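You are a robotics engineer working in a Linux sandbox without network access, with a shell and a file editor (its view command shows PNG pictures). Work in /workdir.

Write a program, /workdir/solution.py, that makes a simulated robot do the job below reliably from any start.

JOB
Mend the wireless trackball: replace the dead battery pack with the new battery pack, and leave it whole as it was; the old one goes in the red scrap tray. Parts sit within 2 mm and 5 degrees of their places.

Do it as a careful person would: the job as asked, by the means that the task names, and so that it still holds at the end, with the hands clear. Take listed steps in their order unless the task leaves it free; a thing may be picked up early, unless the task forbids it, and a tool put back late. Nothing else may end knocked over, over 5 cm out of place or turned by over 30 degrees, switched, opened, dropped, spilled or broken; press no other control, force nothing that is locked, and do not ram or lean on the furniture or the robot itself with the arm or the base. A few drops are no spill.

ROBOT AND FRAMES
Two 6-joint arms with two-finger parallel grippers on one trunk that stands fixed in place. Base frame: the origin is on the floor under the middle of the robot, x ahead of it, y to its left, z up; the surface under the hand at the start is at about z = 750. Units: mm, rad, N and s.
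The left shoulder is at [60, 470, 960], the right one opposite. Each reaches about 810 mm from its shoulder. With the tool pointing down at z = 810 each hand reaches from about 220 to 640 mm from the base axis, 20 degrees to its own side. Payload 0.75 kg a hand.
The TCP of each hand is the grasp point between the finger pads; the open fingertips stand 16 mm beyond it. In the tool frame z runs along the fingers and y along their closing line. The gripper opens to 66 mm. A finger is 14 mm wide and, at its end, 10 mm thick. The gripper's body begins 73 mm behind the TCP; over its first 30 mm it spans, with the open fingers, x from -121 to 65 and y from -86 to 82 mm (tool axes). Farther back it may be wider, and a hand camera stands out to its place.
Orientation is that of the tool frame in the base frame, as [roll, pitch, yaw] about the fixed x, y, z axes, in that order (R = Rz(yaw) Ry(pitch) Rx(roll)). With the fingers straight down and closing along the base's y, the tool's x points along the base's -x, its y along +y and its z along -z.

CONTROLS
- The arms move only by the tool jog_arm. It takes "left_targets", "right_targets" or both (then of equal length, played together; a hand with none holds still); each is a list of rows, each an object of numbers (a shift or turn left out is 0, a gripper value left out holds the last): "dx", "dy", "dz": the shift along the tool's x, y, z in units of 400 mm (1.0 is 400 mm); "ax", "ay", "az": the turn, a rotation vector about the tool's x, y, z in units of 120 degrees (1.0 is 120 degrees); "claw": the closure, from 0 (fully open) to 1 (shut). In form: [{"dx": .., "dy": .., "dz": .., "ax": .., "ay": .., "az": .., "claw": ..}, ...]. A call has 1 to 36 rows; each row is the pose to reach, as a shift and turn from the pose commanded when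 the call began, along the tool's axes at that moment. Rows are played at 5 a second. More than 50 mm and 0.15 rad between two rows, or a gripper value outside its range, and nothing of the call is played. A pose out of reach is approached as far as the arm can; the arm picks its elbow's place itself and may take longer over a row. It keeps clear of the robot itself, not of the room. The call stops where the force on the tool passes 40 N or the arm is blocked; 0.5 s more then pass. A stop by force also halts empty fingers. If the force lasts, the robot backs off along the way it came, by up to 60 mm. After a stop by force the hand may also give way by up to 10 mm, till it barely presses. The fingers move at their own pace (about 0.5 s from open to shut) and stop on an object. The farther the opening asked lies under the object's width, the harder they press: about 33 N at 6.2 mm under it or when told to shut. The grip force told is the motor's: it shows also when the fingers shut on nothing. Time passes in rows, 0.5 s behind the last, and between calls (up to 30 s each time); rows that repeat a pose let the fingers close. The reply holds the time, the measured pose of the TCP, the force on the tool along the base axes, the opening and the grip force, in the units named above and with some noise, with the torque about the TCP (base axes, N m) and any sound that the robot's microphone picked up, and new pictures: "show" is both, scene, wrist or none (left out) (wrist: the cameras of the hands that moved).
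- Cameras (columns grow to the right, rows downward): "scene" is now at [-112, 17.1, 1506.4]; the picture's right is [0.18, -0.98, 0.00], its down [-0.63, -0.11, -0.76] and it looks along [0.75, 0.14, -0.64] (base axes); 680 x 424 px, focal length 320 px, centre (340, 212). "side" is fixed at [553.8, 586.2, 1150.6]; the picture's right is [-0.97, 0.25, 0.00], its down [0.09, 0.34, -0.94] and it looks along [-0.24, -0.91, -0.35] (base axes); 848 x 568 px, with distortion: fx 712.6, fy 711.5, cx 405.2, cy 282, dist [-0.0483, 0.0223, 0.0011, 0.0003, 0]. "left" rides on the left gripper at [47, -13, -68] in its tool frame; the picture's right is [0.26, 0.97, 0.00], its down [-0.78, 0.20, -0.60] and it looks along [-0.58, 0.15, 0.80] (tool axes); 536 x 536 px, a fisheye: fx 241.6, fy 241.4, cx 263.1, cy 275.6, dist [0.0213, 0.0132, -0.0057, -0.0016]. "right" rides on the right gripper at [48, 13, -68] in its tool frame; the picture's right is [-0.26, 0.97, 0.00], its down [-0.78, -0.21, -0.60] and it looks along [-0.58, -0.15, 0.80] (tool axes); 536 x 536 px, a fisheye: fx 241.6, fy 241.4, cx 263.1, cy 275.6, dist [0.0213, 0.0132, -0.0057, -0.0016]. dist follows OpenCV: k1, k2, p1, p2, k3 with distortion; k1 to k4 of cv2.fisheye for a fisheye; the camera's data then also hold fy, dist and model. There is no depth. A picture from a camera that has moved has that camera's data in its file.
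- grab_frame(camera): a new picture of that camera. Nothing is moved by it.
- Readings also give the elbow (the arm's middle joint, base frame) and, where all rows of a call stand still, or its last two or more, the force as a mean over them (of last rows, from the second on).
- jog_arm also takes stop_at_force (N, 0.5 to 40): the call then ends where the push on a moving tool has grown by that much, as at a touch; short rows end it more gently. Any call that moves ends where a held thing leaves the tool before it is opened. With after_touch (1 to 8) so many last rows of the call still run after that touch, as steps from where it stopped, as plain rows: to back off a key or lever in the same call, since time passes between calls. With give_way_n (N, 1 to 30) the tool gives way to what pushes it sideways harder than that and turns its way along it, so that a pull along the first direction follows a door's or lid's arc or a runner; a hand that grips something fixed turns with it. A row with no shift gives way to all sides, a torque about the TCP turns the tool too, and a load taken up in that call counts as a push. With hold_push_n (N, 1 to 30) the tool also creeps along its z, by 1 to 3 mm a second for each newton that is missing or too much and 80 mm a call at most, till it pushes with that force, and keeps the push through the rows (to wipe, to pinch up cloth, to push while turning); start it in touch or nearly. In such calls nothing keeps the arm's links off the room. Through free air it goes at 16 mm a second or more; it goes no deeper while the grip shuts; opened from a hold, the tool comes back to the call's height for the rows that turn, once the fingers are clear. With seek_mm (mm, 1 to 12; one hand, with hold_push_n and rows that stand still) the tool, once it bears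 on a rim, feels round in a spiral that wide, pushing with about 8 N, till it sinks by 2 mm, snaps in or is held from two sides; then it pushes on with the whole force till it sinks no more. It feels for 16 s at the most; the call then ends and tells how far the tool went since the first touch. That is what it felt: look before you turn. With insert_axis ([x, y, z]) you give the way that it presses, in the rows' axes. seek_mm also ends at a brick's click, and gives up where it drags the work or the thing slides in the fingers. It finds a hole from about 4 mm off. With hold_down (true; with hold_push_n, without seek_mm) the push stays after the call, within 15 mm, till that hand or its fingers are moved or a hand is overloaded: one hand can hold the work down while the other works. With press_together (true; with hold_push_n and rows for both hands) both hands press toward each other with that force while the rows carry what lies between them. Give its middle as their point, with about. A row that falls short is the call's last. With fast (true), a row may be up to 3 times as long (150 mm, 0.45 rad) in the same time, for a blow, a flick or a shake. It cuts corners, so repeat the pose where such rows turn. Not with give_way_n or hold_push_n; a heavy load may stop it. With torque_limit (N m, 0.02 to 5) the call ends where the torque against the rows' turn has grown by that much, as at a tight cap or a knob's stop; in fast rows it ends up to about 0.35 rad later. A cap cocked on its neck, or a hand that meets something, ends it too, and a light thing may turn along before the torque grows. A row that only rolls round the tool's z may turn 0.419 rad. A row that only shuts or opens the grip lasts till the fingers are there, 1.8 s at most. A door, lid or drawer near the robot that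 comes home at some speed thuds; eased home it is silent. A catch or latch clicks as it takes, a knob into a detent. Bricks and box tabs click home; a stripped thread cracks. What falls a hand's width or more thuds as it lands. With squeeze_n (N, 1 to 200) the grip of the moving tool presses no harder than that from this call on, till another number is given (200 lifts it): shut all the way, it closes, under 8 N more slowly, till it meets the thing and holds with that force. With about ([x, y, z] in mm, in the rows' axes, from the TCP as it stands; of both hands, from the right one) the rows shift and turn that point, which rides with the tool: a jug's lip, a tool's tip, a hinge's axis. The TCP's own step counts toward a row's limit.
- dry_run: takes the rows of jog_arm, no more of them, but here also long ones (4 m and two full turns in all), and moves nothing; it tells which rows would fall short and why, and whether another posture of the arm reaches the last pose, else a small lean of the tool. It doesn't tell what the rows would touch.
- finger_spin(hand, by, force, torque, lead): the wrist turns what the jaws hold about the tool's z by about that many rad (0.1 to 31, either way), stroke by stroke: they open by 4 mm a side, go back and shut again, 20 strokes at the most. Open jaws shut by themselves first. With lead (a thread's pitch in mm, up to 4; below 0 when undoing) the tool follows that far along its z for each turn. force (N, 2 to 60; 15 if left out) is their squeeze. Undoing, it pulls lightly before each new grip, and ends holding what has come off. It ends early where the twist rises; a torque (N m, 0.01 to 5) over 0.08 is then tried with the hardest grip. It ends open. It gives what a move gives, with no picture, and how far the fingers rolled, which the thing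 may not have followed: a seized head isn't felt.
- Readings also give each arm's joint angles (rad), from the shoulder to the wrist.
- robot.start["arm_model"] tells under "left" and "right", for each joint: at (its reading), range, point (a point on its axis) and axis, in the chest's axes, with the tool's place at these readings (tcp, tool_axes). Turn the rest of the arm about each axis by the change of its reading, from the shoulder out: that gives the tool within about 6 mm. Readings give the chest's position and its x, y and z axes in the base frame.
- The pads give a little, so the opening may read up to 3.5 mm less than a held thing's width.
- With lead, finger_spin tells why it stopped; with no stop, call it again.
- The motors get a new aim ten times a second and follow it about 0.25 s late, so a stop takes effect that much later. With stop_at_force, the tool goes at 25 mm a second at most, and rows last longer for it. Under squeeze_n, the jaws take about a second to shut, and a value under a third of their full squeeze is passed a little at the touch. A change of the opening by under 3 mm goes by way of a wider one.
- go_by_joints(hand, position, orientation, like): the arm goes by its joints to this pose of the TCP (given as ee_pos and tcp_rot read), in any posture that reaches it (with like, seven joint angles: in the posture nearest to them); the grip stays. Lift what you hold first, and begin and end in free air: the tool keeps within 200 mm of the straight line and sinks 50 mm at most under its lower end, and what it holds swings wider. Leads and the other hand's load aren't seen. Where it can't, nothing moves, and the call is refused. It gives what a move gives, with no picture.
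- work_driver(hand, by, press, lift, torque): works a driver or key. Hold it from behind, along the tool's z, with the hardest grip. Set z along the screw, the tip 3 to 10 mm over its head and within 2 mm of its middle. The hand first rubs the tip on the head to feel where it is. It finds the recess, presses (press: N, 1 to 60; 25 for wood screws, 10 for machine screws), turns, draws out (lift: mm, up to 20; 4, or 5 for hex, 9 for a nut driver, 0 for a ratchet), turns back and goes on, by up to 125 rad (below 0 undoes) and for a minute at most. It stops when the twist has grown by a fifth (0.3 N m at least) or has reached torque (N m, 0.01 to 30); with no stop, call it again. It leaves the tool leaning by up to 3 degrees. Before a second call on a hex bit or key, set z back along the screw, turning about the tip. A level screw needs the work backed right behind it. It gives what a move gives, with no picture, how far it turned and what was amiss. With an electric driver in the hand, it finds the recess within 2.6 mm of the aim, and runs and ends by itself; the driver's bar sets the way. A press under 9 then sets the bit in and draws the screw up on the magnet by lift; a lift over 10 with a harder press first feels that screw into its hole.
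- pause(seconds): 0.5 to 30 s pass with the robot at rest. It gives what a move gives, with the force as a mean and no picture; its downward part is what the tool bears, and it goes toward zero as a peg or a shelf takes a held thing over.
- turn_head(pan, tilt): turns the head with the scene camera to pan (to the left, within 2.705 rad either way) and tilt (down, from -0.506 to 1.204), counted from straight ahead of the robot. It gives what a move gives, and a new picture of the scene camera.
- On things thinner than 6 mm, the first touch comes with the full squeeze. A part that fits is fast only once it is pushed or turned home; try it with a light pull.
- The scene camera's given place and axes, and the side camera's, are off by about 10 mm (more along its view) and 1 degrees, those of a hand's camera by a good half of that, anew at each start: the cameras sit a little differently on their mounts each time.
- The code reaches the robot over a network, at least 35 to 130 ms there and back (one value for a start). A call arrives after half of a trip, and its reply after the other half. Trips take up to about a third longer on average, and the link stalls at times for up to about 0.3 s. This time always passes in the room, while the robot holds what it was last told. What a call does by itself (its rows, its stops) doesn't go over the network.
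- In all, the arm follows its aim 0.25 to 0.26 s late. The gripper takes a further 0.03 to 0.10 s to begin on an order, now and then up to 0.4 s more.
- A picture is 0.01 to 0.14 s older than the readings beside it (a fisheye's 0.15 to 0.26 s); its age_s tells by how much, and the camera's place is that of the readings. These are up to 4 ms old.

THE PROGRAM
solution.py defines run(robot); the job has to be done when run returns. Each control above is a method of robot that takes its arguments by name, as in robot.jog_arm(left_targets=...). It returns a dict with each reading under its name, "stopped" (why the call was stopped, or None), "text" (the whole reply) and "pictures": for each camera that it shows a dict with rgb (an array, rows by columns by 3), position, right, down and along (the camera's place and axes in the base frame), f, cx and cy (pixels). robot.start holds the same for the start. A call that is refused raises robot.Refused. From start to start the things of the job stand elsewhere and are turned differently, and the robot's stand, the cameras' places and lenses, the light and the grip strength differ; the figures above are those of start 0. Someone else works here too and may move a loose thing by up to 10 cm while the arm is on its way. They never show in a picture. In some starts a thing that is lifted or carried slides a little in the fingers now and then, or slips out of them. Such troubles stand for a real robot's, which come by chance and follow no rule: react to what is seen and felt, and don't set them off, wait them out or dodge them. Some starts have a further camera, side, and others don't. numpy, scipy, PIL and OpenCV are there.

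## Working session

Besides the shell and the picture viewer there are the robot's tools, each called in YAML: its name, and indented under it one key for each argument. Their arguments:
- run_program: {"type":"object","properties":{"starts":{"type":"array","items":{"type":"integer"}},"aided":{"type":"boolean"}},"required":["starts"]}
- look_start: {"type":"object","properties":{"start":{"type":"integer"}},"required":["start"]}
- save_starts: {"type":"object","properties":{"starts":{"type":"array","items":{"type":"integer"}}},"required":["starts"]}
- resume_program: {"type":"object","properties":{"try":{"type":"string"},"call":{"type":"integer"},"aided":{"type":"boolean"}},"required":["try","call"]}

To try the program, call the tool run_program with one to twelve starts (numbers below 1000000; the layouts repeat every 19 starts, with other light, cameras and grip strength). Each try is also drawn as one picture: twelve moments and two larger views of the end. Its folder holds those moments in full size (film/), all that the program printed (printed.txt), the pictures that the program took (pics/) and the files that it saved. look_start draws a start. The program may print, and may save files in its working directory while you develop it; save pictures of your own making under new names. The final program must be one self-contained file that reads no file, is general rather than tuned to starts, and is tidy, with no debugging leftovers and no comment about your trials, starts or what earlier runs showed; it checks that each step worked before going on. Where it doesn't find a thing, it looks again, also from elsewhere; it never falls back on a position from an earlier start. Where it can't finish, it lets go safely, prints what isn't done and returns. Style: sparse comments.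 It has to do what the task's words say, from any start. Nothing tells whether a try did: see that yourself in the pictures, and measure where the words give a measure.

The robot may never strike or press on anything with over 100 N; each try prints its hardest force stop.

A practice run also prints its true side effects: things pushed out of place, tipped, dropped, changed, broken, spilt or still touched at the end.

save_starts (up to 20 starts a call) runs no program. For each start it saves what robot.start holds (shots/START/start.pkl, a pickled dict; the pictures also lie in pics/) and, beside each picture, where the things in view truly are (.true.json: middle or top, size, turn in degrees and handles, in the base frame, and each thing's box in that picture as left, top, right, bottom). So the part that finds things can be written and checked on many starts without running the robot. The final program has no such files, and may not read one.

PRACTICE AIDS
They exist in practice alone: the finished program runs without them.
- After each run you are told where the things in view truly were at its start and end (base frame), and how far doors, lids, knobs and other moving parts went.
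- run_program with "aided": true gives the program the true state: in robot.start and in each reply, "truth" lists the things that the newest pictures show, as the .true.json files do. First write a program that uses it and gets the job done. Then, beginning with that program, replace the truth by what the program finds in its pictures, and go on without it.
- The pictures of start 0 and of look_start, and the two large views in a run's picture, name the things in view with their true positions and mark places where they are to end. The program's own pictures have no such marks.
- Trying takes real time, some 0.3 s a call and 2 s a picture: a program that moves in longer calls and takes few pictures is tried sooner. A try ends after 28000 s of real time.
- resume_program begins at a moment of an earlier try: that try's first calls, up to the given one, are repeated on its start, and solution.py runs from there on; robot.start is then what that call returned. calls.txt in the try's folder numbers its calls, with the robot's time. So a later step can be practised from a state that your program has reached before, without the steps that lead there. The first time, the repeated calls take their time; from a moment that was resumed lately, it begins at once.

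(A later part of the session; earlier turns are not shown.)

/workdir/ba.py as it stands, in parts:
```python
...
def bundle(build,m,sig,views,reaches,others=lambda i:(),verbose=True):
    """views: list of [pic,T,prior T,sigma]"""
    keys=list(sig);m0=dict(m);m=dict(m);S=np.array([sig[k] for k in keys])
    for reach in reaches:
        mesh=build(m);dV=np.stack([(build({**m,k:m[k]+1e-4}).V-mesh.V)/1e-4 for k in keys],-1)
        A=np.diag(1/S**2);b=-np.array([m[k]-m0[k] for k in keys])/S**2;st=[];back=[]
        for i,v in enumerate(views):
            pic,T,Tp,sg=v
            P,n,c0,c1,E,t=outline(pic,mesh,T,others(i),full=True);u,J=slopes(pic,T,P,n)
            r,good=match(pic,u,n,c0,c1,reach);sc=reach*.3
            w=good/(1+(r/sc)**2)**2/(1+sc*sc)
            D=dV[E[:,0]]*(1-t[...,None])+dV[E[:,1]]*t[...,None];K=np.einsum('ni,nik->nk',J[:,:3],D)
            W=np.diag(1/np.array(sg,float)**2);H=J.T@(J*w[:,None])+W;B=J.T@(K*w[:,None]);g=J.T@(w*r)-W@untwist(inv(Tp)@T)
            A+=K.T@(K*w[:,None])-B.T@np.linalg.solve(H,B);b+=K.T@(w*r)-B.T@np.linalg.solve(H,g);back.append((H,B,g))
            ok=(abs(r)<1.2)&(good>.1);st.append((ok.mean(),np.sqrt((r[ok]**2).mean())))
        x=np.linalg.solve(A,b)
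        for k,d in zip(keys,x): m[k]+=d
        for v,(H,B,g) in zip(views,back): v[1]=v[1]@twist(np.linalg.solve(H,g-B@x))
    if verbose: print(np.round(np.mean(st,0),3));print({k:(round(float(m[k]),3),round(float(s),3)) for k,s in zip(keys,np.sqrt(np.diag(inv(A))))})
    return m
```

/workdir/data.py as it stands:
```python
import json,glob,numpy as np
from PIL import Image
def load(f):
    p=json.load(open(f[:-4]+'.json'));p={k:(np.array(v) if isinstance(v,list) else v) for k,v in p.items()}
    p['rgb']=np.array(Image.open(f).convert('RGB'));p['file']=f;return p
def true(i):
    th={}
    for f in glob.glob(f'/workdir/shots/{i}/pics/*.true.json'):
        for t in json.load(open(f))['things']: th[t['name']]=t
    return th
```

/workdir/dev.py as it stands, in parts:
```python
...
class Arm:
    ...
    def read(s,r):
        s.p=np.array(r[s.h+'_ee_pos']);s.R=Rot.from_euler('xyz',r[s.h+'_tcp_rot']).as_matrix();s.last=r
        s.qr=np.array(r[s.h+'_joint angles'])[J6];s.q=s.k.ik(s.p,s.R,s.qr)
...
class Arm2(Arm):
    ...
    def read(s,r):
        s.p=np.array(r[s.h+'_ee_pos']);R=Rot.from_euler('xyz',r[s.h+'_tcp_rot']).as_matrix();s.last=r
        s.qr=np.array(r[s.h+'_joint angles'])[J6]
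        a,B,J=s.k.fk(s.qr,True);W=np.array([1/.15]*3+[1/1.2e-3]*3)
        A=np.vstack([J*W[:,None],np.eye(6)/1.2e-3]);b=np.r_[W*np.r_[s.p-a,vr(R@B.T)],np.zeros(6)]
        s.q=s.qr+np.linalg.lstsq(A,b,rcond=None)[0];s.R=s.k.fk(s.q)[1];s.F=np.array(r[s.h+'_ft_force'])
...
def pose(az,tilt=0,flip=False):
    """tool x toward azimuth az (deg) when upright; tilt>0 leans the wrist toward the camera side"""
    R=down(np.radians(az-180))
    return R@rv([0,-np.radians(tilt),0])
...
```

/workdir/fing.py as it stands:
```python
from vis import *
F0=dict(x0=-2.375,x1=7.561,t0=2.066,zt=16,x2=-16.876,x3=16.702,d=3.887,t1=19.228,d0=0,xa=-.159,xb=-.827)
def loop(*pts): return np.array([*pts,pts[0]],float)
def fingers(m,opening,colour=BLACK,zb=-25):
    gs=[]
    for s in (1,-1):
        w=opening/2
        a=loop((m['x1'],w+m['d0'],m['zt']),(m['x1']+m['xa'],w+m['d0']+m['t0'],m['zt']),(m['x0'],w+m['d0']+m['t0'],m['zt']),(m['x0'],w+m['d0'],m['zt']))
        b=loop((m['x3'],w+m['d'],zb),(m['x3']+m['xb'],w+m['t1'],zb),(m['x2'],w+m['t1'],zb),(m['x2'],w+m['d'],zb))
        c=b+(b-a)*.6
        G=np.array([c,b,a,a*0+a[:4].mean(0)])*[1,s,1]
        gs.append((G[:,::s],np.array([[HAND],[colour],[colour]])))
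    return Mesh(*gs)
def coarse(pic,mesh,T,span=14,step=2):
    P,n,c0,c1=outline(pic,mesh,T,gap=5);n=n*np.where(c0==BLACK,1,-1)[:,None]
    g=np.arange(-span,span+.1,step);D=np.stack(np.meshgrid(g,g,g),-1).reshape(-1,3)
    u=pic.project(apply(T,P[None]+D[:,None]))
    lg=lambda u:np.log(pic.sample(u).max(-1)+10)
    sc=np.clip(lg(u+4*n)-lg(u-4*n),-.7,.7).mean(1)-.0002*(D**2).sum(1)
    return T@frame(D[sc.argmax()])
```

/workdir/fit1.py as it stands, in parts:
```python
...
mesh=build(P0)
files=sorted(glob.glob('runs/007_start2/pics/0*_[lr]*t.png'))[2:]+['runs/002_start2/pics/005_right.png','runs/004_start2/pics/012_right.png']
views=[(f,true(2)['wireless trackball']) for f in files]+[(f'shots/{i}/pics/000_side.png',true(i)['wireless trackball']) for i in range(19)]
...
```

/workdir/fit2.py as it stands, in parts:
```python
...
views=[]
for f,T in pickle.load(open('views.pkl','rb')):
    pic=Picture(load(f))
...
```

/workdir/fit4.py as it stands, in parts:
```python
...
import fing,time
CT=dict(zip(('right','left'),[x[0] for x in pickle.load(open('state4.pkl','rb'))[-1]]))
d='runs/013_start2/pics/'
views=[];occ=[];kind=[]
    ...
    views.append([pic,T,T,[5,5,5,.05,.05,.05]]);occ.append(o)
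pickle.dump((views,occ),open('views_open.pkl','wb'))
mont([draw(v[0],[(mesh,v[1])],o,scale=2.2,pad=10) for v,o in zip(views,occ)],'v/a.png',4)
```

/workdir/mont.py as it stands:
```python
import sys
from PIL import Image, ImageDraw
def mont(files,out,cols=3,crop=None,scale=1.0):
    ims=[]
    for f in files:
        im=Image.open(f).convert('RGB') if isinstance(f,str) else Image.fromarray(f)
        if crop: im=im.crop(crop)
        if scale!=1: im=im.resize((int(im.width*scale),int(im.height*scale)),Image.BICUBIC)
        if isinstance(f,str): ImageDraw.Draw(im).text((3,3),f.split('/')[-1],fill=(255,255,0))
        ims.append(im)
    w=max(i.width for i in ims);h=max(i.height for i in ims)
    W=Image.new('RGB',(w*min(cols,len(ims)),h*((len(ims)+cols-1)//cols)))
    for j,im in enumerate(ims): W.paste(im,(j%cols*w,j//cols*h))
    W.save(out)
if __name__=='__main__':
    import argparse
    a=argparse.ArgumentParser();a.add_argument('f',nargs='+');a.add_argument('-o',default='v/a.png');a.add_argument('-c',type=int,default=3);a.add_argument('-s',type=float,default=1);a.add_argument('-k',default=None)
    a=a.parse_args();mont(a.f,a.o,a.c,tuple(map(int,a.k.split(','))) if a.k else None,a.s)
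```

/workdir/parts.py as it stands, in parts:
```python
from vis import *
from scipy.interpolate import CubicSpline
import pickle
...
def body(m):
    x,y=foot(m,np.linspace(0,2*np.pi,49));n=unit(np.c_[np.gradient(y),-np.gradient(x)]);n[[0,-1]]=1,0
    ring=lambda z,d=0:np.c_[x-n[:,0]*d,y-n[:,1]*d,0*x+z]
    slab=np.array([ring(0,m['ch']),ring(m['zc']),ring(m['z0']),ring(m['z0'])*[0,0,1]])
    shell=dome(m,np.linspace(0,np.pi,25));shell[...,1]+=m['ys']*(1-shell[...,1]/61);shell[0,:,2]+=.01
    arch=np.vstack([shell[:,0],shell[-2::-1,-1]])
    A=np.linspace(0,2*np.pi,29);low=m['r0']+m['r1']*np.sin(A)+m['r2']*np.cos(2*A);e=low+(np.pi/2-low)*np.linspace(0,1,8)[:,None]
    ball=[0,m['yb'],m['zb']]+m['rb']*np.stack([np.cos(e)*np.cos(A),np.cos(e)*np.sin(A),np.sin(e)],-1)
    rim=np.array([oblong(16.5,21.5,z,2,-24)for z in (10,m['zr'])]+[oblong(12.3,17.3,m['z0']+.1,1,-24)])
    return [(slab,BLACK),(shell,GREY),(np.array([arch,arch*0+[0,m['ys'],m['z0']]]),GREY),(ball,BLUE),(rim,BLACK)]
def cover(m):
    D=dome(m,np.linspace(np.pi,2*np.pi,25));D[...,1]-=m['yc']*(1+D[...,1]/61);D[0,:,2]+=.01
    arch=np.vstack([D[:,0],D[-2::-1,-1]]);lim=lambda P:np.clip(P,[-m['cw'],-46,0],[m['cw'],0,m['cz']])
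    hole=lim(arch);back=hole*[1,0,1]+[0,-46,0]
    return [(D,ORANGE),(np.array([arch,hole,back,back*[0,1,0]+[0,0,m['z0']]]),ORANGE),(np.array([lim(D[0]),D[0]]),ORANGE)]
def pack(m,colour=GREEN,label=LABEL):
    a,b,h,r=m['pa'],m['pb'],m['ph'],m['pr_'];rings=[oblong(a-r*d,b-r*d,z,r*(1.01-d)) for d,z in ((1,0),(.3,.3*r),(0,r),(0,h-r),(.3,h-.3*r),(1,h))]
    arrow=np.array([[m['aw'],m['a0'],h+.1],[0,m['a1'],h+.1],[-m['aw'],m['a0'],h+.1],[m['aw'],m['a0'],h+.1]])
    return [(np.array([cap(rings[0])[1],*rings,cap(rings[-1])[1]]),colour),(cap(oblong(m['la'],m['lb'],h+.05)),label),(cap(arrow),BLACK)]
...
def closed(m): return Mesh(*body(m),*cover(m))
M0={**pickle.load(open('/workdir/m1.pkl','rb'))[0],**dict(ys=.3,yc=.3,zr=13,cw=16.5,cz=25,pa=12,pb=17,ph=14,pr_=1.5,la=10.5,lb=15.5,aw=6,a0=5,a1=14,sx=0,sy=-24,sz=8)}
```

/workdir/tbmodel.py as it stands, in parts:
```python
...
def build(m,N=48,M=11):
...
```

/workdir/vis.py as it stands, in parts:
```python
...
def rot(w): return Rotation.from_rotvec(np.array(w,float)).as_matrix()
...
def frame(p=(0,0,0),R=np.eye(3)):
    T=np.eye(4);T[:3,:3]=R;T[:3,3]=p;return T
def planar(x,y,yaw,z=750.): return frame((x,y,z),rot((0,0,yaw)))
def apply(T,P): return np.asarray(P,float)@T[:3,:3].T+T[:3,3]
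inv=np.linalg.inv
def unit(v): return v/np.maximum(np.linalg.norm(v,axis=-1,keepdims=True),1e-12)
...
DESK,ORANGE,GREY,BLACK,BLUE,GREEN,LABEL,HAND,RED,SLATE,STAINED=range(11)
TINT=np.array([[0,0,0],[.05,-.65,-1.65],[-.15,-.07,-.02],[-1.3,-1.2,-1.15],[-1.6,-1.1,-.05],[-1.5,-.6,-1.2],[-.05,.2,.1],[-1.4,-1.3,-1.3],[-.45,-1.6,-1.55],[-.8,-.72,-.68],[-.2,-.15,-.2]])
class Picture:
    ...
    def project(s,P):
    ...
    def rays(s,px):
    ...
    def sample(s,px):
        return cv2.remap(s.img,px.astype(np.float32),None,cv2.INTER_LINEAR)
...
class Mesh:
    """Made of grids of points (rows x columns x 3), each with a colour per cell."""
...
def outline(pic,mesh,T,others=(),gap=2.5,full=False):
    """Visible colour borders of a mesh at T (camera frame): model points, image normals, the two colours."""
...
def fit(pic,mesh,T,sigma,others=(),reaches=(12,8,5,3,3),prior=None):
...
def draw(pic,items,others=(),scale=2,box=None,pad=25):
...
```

View /workdir/v/a.png

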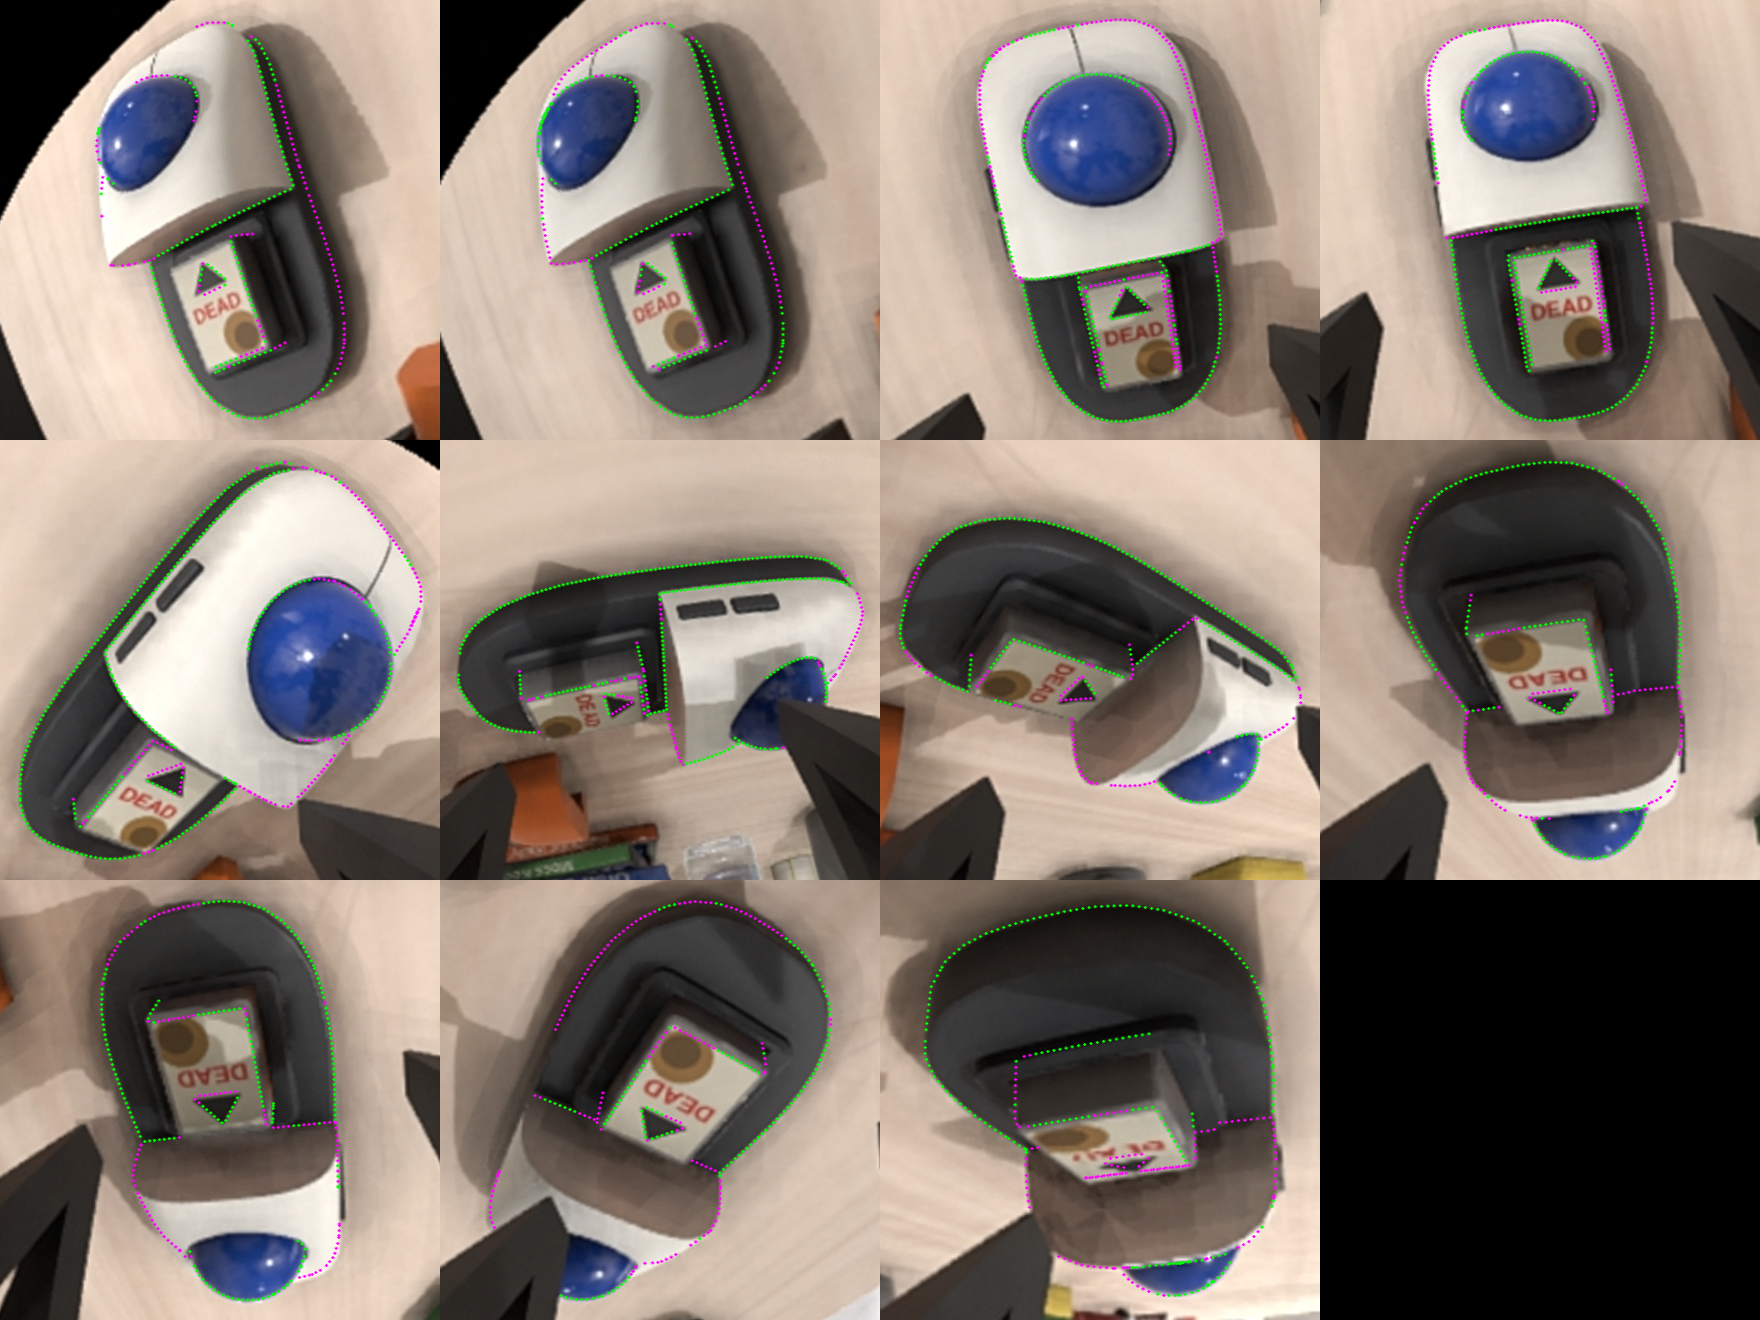

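```bash
cd /workdir; python3 - <<'E'
s=open('parts.py').read()
old=s[s.index("    A=np.linspace(0,2*np.pi,29)"):s.index("    rim=np.array")]
new='''    A=np.linspace(0,2*np.pi,29);sphere=lambda e:[0,m['yb'],m['zb']]+m['rb']*np.stack([np.cos(e)*np.cos(A),np.cos(e)*np.sin(A),np.sin(e)],-1)
    top=LinearNDInterpolator(shell[...,:2].reshape(-1,2),shell[...,2].ravel());low=0*A+.4
    for _ in range(8): low=(low+np.arcsin((top(sphere(low)[:,:2])+.15-m['zb'])/m['rb']))/2
    ball=sphere(low+(np.pi/2-low)*np.linspace(0,1,8)[:,None])
'''
s=s.replace(old,new).replace("import CubicSpline","import CubicSpline,LinearNDInterpolator")
s=s.replace("slab=np.array([ring(0,m['ch']),ring(m['zc']),ring(m['z0']),ring(m['z0'])*[0,0,1]])","slab=np.array([ring(0,m['ch']),ring(m['zc'],m['db']),ring(m['z0']-m['zt'],m['db']),ring(m['z0'],m['ct']),ring(m['z0'])*[0,0,1]])")
s=s.replace("dict(ys=.3,","dict(db=0,zt=1,ct=.3,ys=.3,")
open('parts.py','w').write(s)
s=open('ba.py').read()
s=s.replace("mesh=build(m);dV=np.stack([(build({**m,k:m[k]+1e-4}).V-mesh.V)/1e-4 for k in keys],-1)",
"ms={b:b(m) for b in set(builds)};dVs={b:np.stack([(b({**m,k:m[k]+1e-4}).V-ms[b].V)/1e-4 for k in keys],-1) for b in ms}")
s=s.replace("    keys=list(sig)","    builds=build if isinstance(build,list) else [build]*len(views)\n    keys=list(sig)")
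s=s.replace("pic,T,Tp,sg=v","pic,T,Tp,sg=v;mesh=ms[builds[i]];dV=dVs[builds[i]]")
open('ba.py','w').write(s)
E
cat > fit5.py <<'E'
from parts import *
from ba import bundle
from data import *
from mont import mont
import fing,time
CT=dict(zip(('right','left'),[x[0] for x in pickle.load(open('state4.pkl','rb'))[-1]]))
views,occ=pickle.load(open('views_open.pkl','rb'));builds=[opened]*len(views)
def cov(m): return Mesh(*cover(m))
def newpack(m): return Mesh(*pack(m))
F=lambda h,w=66:[(fing.fingers(fing.F0,w,HAND),CT[h])]
for f,T in pickle.load(open('views.pkl','rb')):
    pic=Picture(load(f));h='left' if 'left' in f else 'right'
    o=F(h) if 'side' not in f else []
    T,q,H,rms=fit(pic,closed(M0),T,[10,10,10,.06,.06,.1],o,reaches=(6,4,3))
    if q>.5: views.append([pic,T,T,[5,5,5,.05,.05,.05]]);occ.append(o);builds.append(closed)
def centre(pic,T,P,mask):
    n,lab,st,cen=cv2.connectedComponentsWithStats(mask.astype(np.uint8));u=pic.project(apply(T,P))
    k=max(range(1,n),key=lambda k:min(st[k,4],1500)/(20+np.linalg.norm(cen[k]-u))**2)
    a=unit(apply(T,P));b=unit(pic.rays(np.argwhere(lab==k)[:,::-1]).mean(0));return frame(R=rot(np.cross(a,b)))@T
d='runs/013_start2/pics/';n0=len(views)
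def add(pic,T,b,o):
    T,q,H,rms=fit(pic,b(M0),T,[20,20,15,.06,.06,.2],o,reaches=(14,10,8,5,5,3));print(b.__name__,round(q,2),round(rms,2))
    if q>.4: views.append([pic,T,T,[5,5,5,.05,.05,.05]]);occ.append(o);builds.append(b)
for i,n in enumerate((126,132,135,139,142,146,149,153,156,160,163)):
    pic,T=views[i][:2];lg=np.log(pic.img+6)
    if n in (132,142,149,156):
        add(pic,T@inv(planar(398,3,0))@frame((0,0,-10.4))@planar(483,-42,np.radians(2)),cov,F('right'))
    if n in (139,149,156,160):
        add(pic,T@inv(planar(398,3,0))@planar(318,109,np.radians(-27)),newpack,F('right'))
for f in ['runs/007_start2/pics/%s.png'%x for x in ('005_right','014_right','026_right','035_right','050_left','079_left')]:
    pic=Picture(load(f));T=dict(pickle.load(open('views.pkl','rb')))[f]
    add(pic,T@inv(planar(401,5,np.radians(-91)))@planar(318,109,np.radians(-27)),newpack,F(f[-8:-4].replace('ight','right')))
for f in (d+'110_right.png',d+'126_right.png'):
    pic=Picture(load(f));add(pic,CT['right']@inv(frame((0,-20,32),__import__('dev').pose(90,-10))),cov,F('right',56.3))
pickle.dump((views,occ,[b.__name__ for b in builds]),open('views_all.pkl','wb'))
mont([draw(v[0],[(b(M0),v[1])],o,scale=1.6,pad=10) for v,o,b in list(zip(views,occ,builds))[n0:]],'v/a.png',6)
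E
python3 fit5.py
```

```text
cov 0.93 0.22
newpack 0.92 0.38
cov 0.73 0.36
cov 0.74 0.24
newpack 0.91 0.39
cov 1.0 0.22
newpack 0.96 0.32
newpack 0.99 0.45
newpack 0.76 0.34
newpack 0.77 0.39
newpack 0.92 0.39
newpack 0.77 0.46
newpack 0.78 0.32
newpack 0.17 0.4
cov 0.8 0.37
cov 0.84 0.33
```

View /workdir/v/a.png

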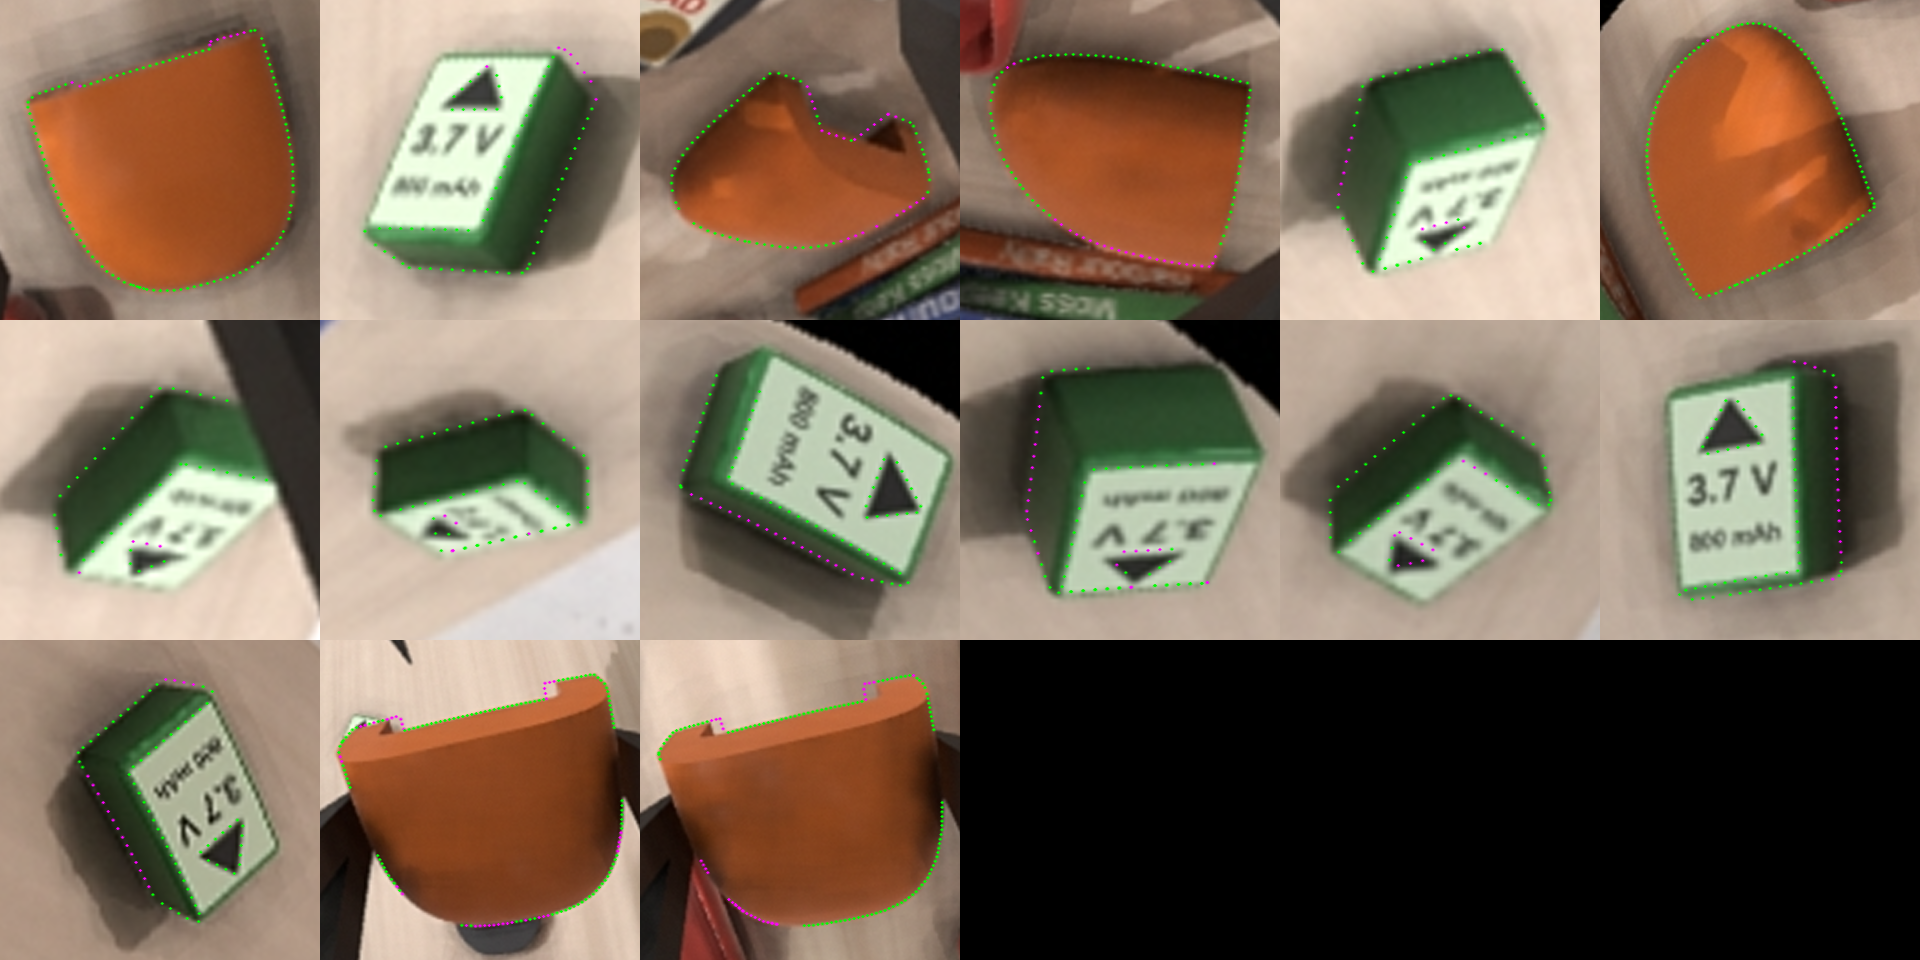

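```bash
cd /workdir; cat > fit6.py <<'E'
from parts import *
from ba import bundle
from mont import mont
def cov(m): return Mesh(*cover(m))
def newpack(m): return Mesh(*pack(m))
views,occ,names=pickle.load(open('views_all.pkl','rb'));builds=[globals()[n] for n in names]
sig=dict(a=1,t1=.1,t2=.1,t3=.1,t4=.1,nf=1,nr=1,z0=1,h0=4,h1=3,h2=2,h3=2,h4=3,h5=4,h6=5,p=1,q=1,pr=1,pf=1,qr=1,qf=1,ys=.5,yc=.5,yb=1,zb=.3,rb=.3,ch=1,zc=.5,db=.3,zt=.3,ct=.3,cw=3,cz=3,pr_=.5,la=1,lb=1,aw=1,a0=1,a1=1,sx=.3,sy=1,sz=1)
m=bundle(builds,{**M0,'cw':18.5,'a0':5.8},sig,views,[4,3,3,2,2,2],lambda i:occ[i])
pickle.dump((m,views,occ,names),open('m2.pkl','wb'))
st={}
for v,o,b in zip(views,occ,builds):
    pic,T=v[:2];P,n,c0,c1=outline(pic,b(m),T,o);u=pic.project(apply(T,P))
    a=np.log(pic.sample(np.stack([u-2*n,u+2*n],1))+6)
    for x,p,q in zip(a,c0,c1):
        if p>q: p,q,x=q,p,x[::-1]
        st.setdefault((p,q),[]).append(x[1]-x[0])
N='DESK,ORANGE,GREY,BLACK,BLUE,GREEN,LABEL,HAND,RED,SLATE,STAINED'.split(',')
f=lambda d:np.c_[d.mean(1),d[:,0]-d[:,2],d[:,1]-(d[:,0]+d[:,2])/2]
for (p,q),d in sorted(st.items()):
    d=f(np.array(d));print(N[p],N[q],len(d),'want',f((TINT[q]-TINT[p])[None])[0],'L',np.percentile(d[:,0],[5,50,95]),'RB',np.percentile(d[:,1],[5,50,95]),'G',np.percentile(d[:,2],[5,50,95]))
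mont([draw(v[0],[(b(m),v[1])],o,scale=1.9,pad=10) for v,o,b in list(zip(views,occ,builds))[:20]],'v/a.png',5)
E
time python3 fit6.py
```

```text
[0.84 0.3 ]
{'a': (27.82, 0.06), 't1': (-0.111, 0.005), 't2': (0.134, 0.01), 't3': (0.136, 0.02), 't4': (-0.062, 0.02), 'nf': (4.15, 0.228), 'nr': (3.016, 0.066), 'z0': (10.208, 0.116), 'h0': (11.785, 0.897), 'h1': (24.939, 0.391), 'h2': (28.453, 0.227), 'h3': (29.229, 0.123), 'h4': (24.42, 0.185), 'h5': (17.254, 0.523), 'h6': (11.675, 1.6), 'p': (3.33, 0.137), 'q': (3.469, 0.138), 'pr': (-0.635, 0.455), 'pf': (-0.382, 0.792), 'qr': (0.446, 0.361), 'qf': (0.193, 0.618), 'ys': (0.52, 0.108), 'yc': (-0.125, 0.113), 'yb': (27.437, 0.119), 'zb': (26.754, 0.157), 'rb': (17.212, 0.073), 'ch': (0.484, 0.094), 'zc': (1.39, 0.24), 'db': (-0.09, 0.063), 'zt': (1.05, 0.233), 'ct': (0.404, 0.142), 'cw': (18.949, 0.283), 'cz': (22.921, 0.732), 'pr_': (1.584, 0.171), 'la': (10.696, 0.075), 'lb': (15.355, 0.078), 'aw': (6.109, 0.2), 'a0': (5.826, 0.1), 'a1': (13.711, 0.235), 'sx': (0.091, 0.08), 'sy': (-24.073, 0.102), 'sz': (8.722, 0.14)}
DESK ORANGE 2890 want [-0.75  1.7   0.15] L [-0.66 -0.3   0.18] RB [0.5  0.9  1.05] G [-0.06  0.02  0.07]
DESK GREY 2031 want [-0.08 -0.13  0.01] L [-0.4   0.2   0.81] RB [-0.2  -0.1   0.08] G [-0.02  0.01  0.03]
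DESK BLACK 3103 want [-1.22 -0.15  0.03] L [-1.48 -0.87 -0.22] RB [-0.2  -0.07  0.26] G [-0.05 -0.01  0.02]
DESK BLUE 669 want [-0.92 -1.55 -0.28] L [-0.98 -0.69 -0.37] RB [-1.08 -0.81 -0.43] G [-0.18 -0.15 -0.1 ]
DESK GREEN 303 want [-1.1  -0.3   0.75] L [-1.28 -0.6   0.39] RB [-0.17 -0.08  0.03] G [0.14 0.32 0.44]
DESK LABEL 77 want [ 0.08 -0.15  0.18] L [-0.2   0.12  0.19] RB [-0.14 -0.12 -0.11] G [0.05 0.07 0.11]
DESK STAINED 45 want [-0.18  0.    0.05] L [-0.69 -0.16  0.06] RB [-0.05  0.04  0.41] G [-0.03  0.04  0.1 ]
ORANGE GREY 1185 want [ 0.67 -1.83 -0.13] L [0.43 0.6  0.77] RB [-1.19 -1.03 -0.78] G [-0.02  0.02  0.06]
ORANGE BLACK 928 want [-0.47 -1.85 -0.12] L [-0.69 -0.58 -0.24] RB [-1.17 -1.01 -0.59] G [-0.09 -0.04  0.05]
GREY BLACK 1166 want [-1.14 -0.02  0.01] L [-1.53 -1.18 -0.14] RB [-0.17 -0.02  0.1 ] G [-0.04 -0.01  0.02]
GREY BLUE 1928 want [-0.84 -1.42 -0.29] L [-1.46 -0.93 -0.3 ] RB [-1.12 -0.72 -0.33] G [-0.22 -0.16 -0.11]
GREY SLATE 32 want [-0.65  0.01  0.01] L [-1.61 -0.81  0.98] RB [-0.18 -0.    0.06] G [-0.03 -0.    0.03]
GREY STAINED 30 want [-0.1   0.13  0.04] L [0.86 1.04 1.31] RB [-0.24 -0.2  -0.17] G [0.03 0.04 0.07]
BLACK LABEL 100 want [1.3  0.   0.15] L [0.46 1.28 1.46] RB [-0.05 -0.01  0.01] G [-0.02  0.02  0.08]
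BLACK SLATE 429 want [ 0.48  0.03 -0.  ] L [-0.43  0.59  1.31] RB [-0.16  0.06  0.21] G [-0.05  0.01  0.06]
BLACK STAINED 200 want [1.03 0.15 0.03] L [0.68 1.26 1.47] RB [-0.06  0.03  0.07] G [-0.01  0.01  0.04]
GREEN LABEL 206 want [ 1.18  0.15 -0.57] L [0.75 1.21 1.55] RB [-0.07  0.03  0.13] G [-0.5  -0.42 -0.19]
SLATE STAINED 436 want [0.55 0.12 0.03] L [-0.09  0.53  1.17] RB [-0.03  0.08  0.45] G [0.01 0.03 0.06]
real	0m30.357s
user	0m49.106s
sys	0m4.014s
```

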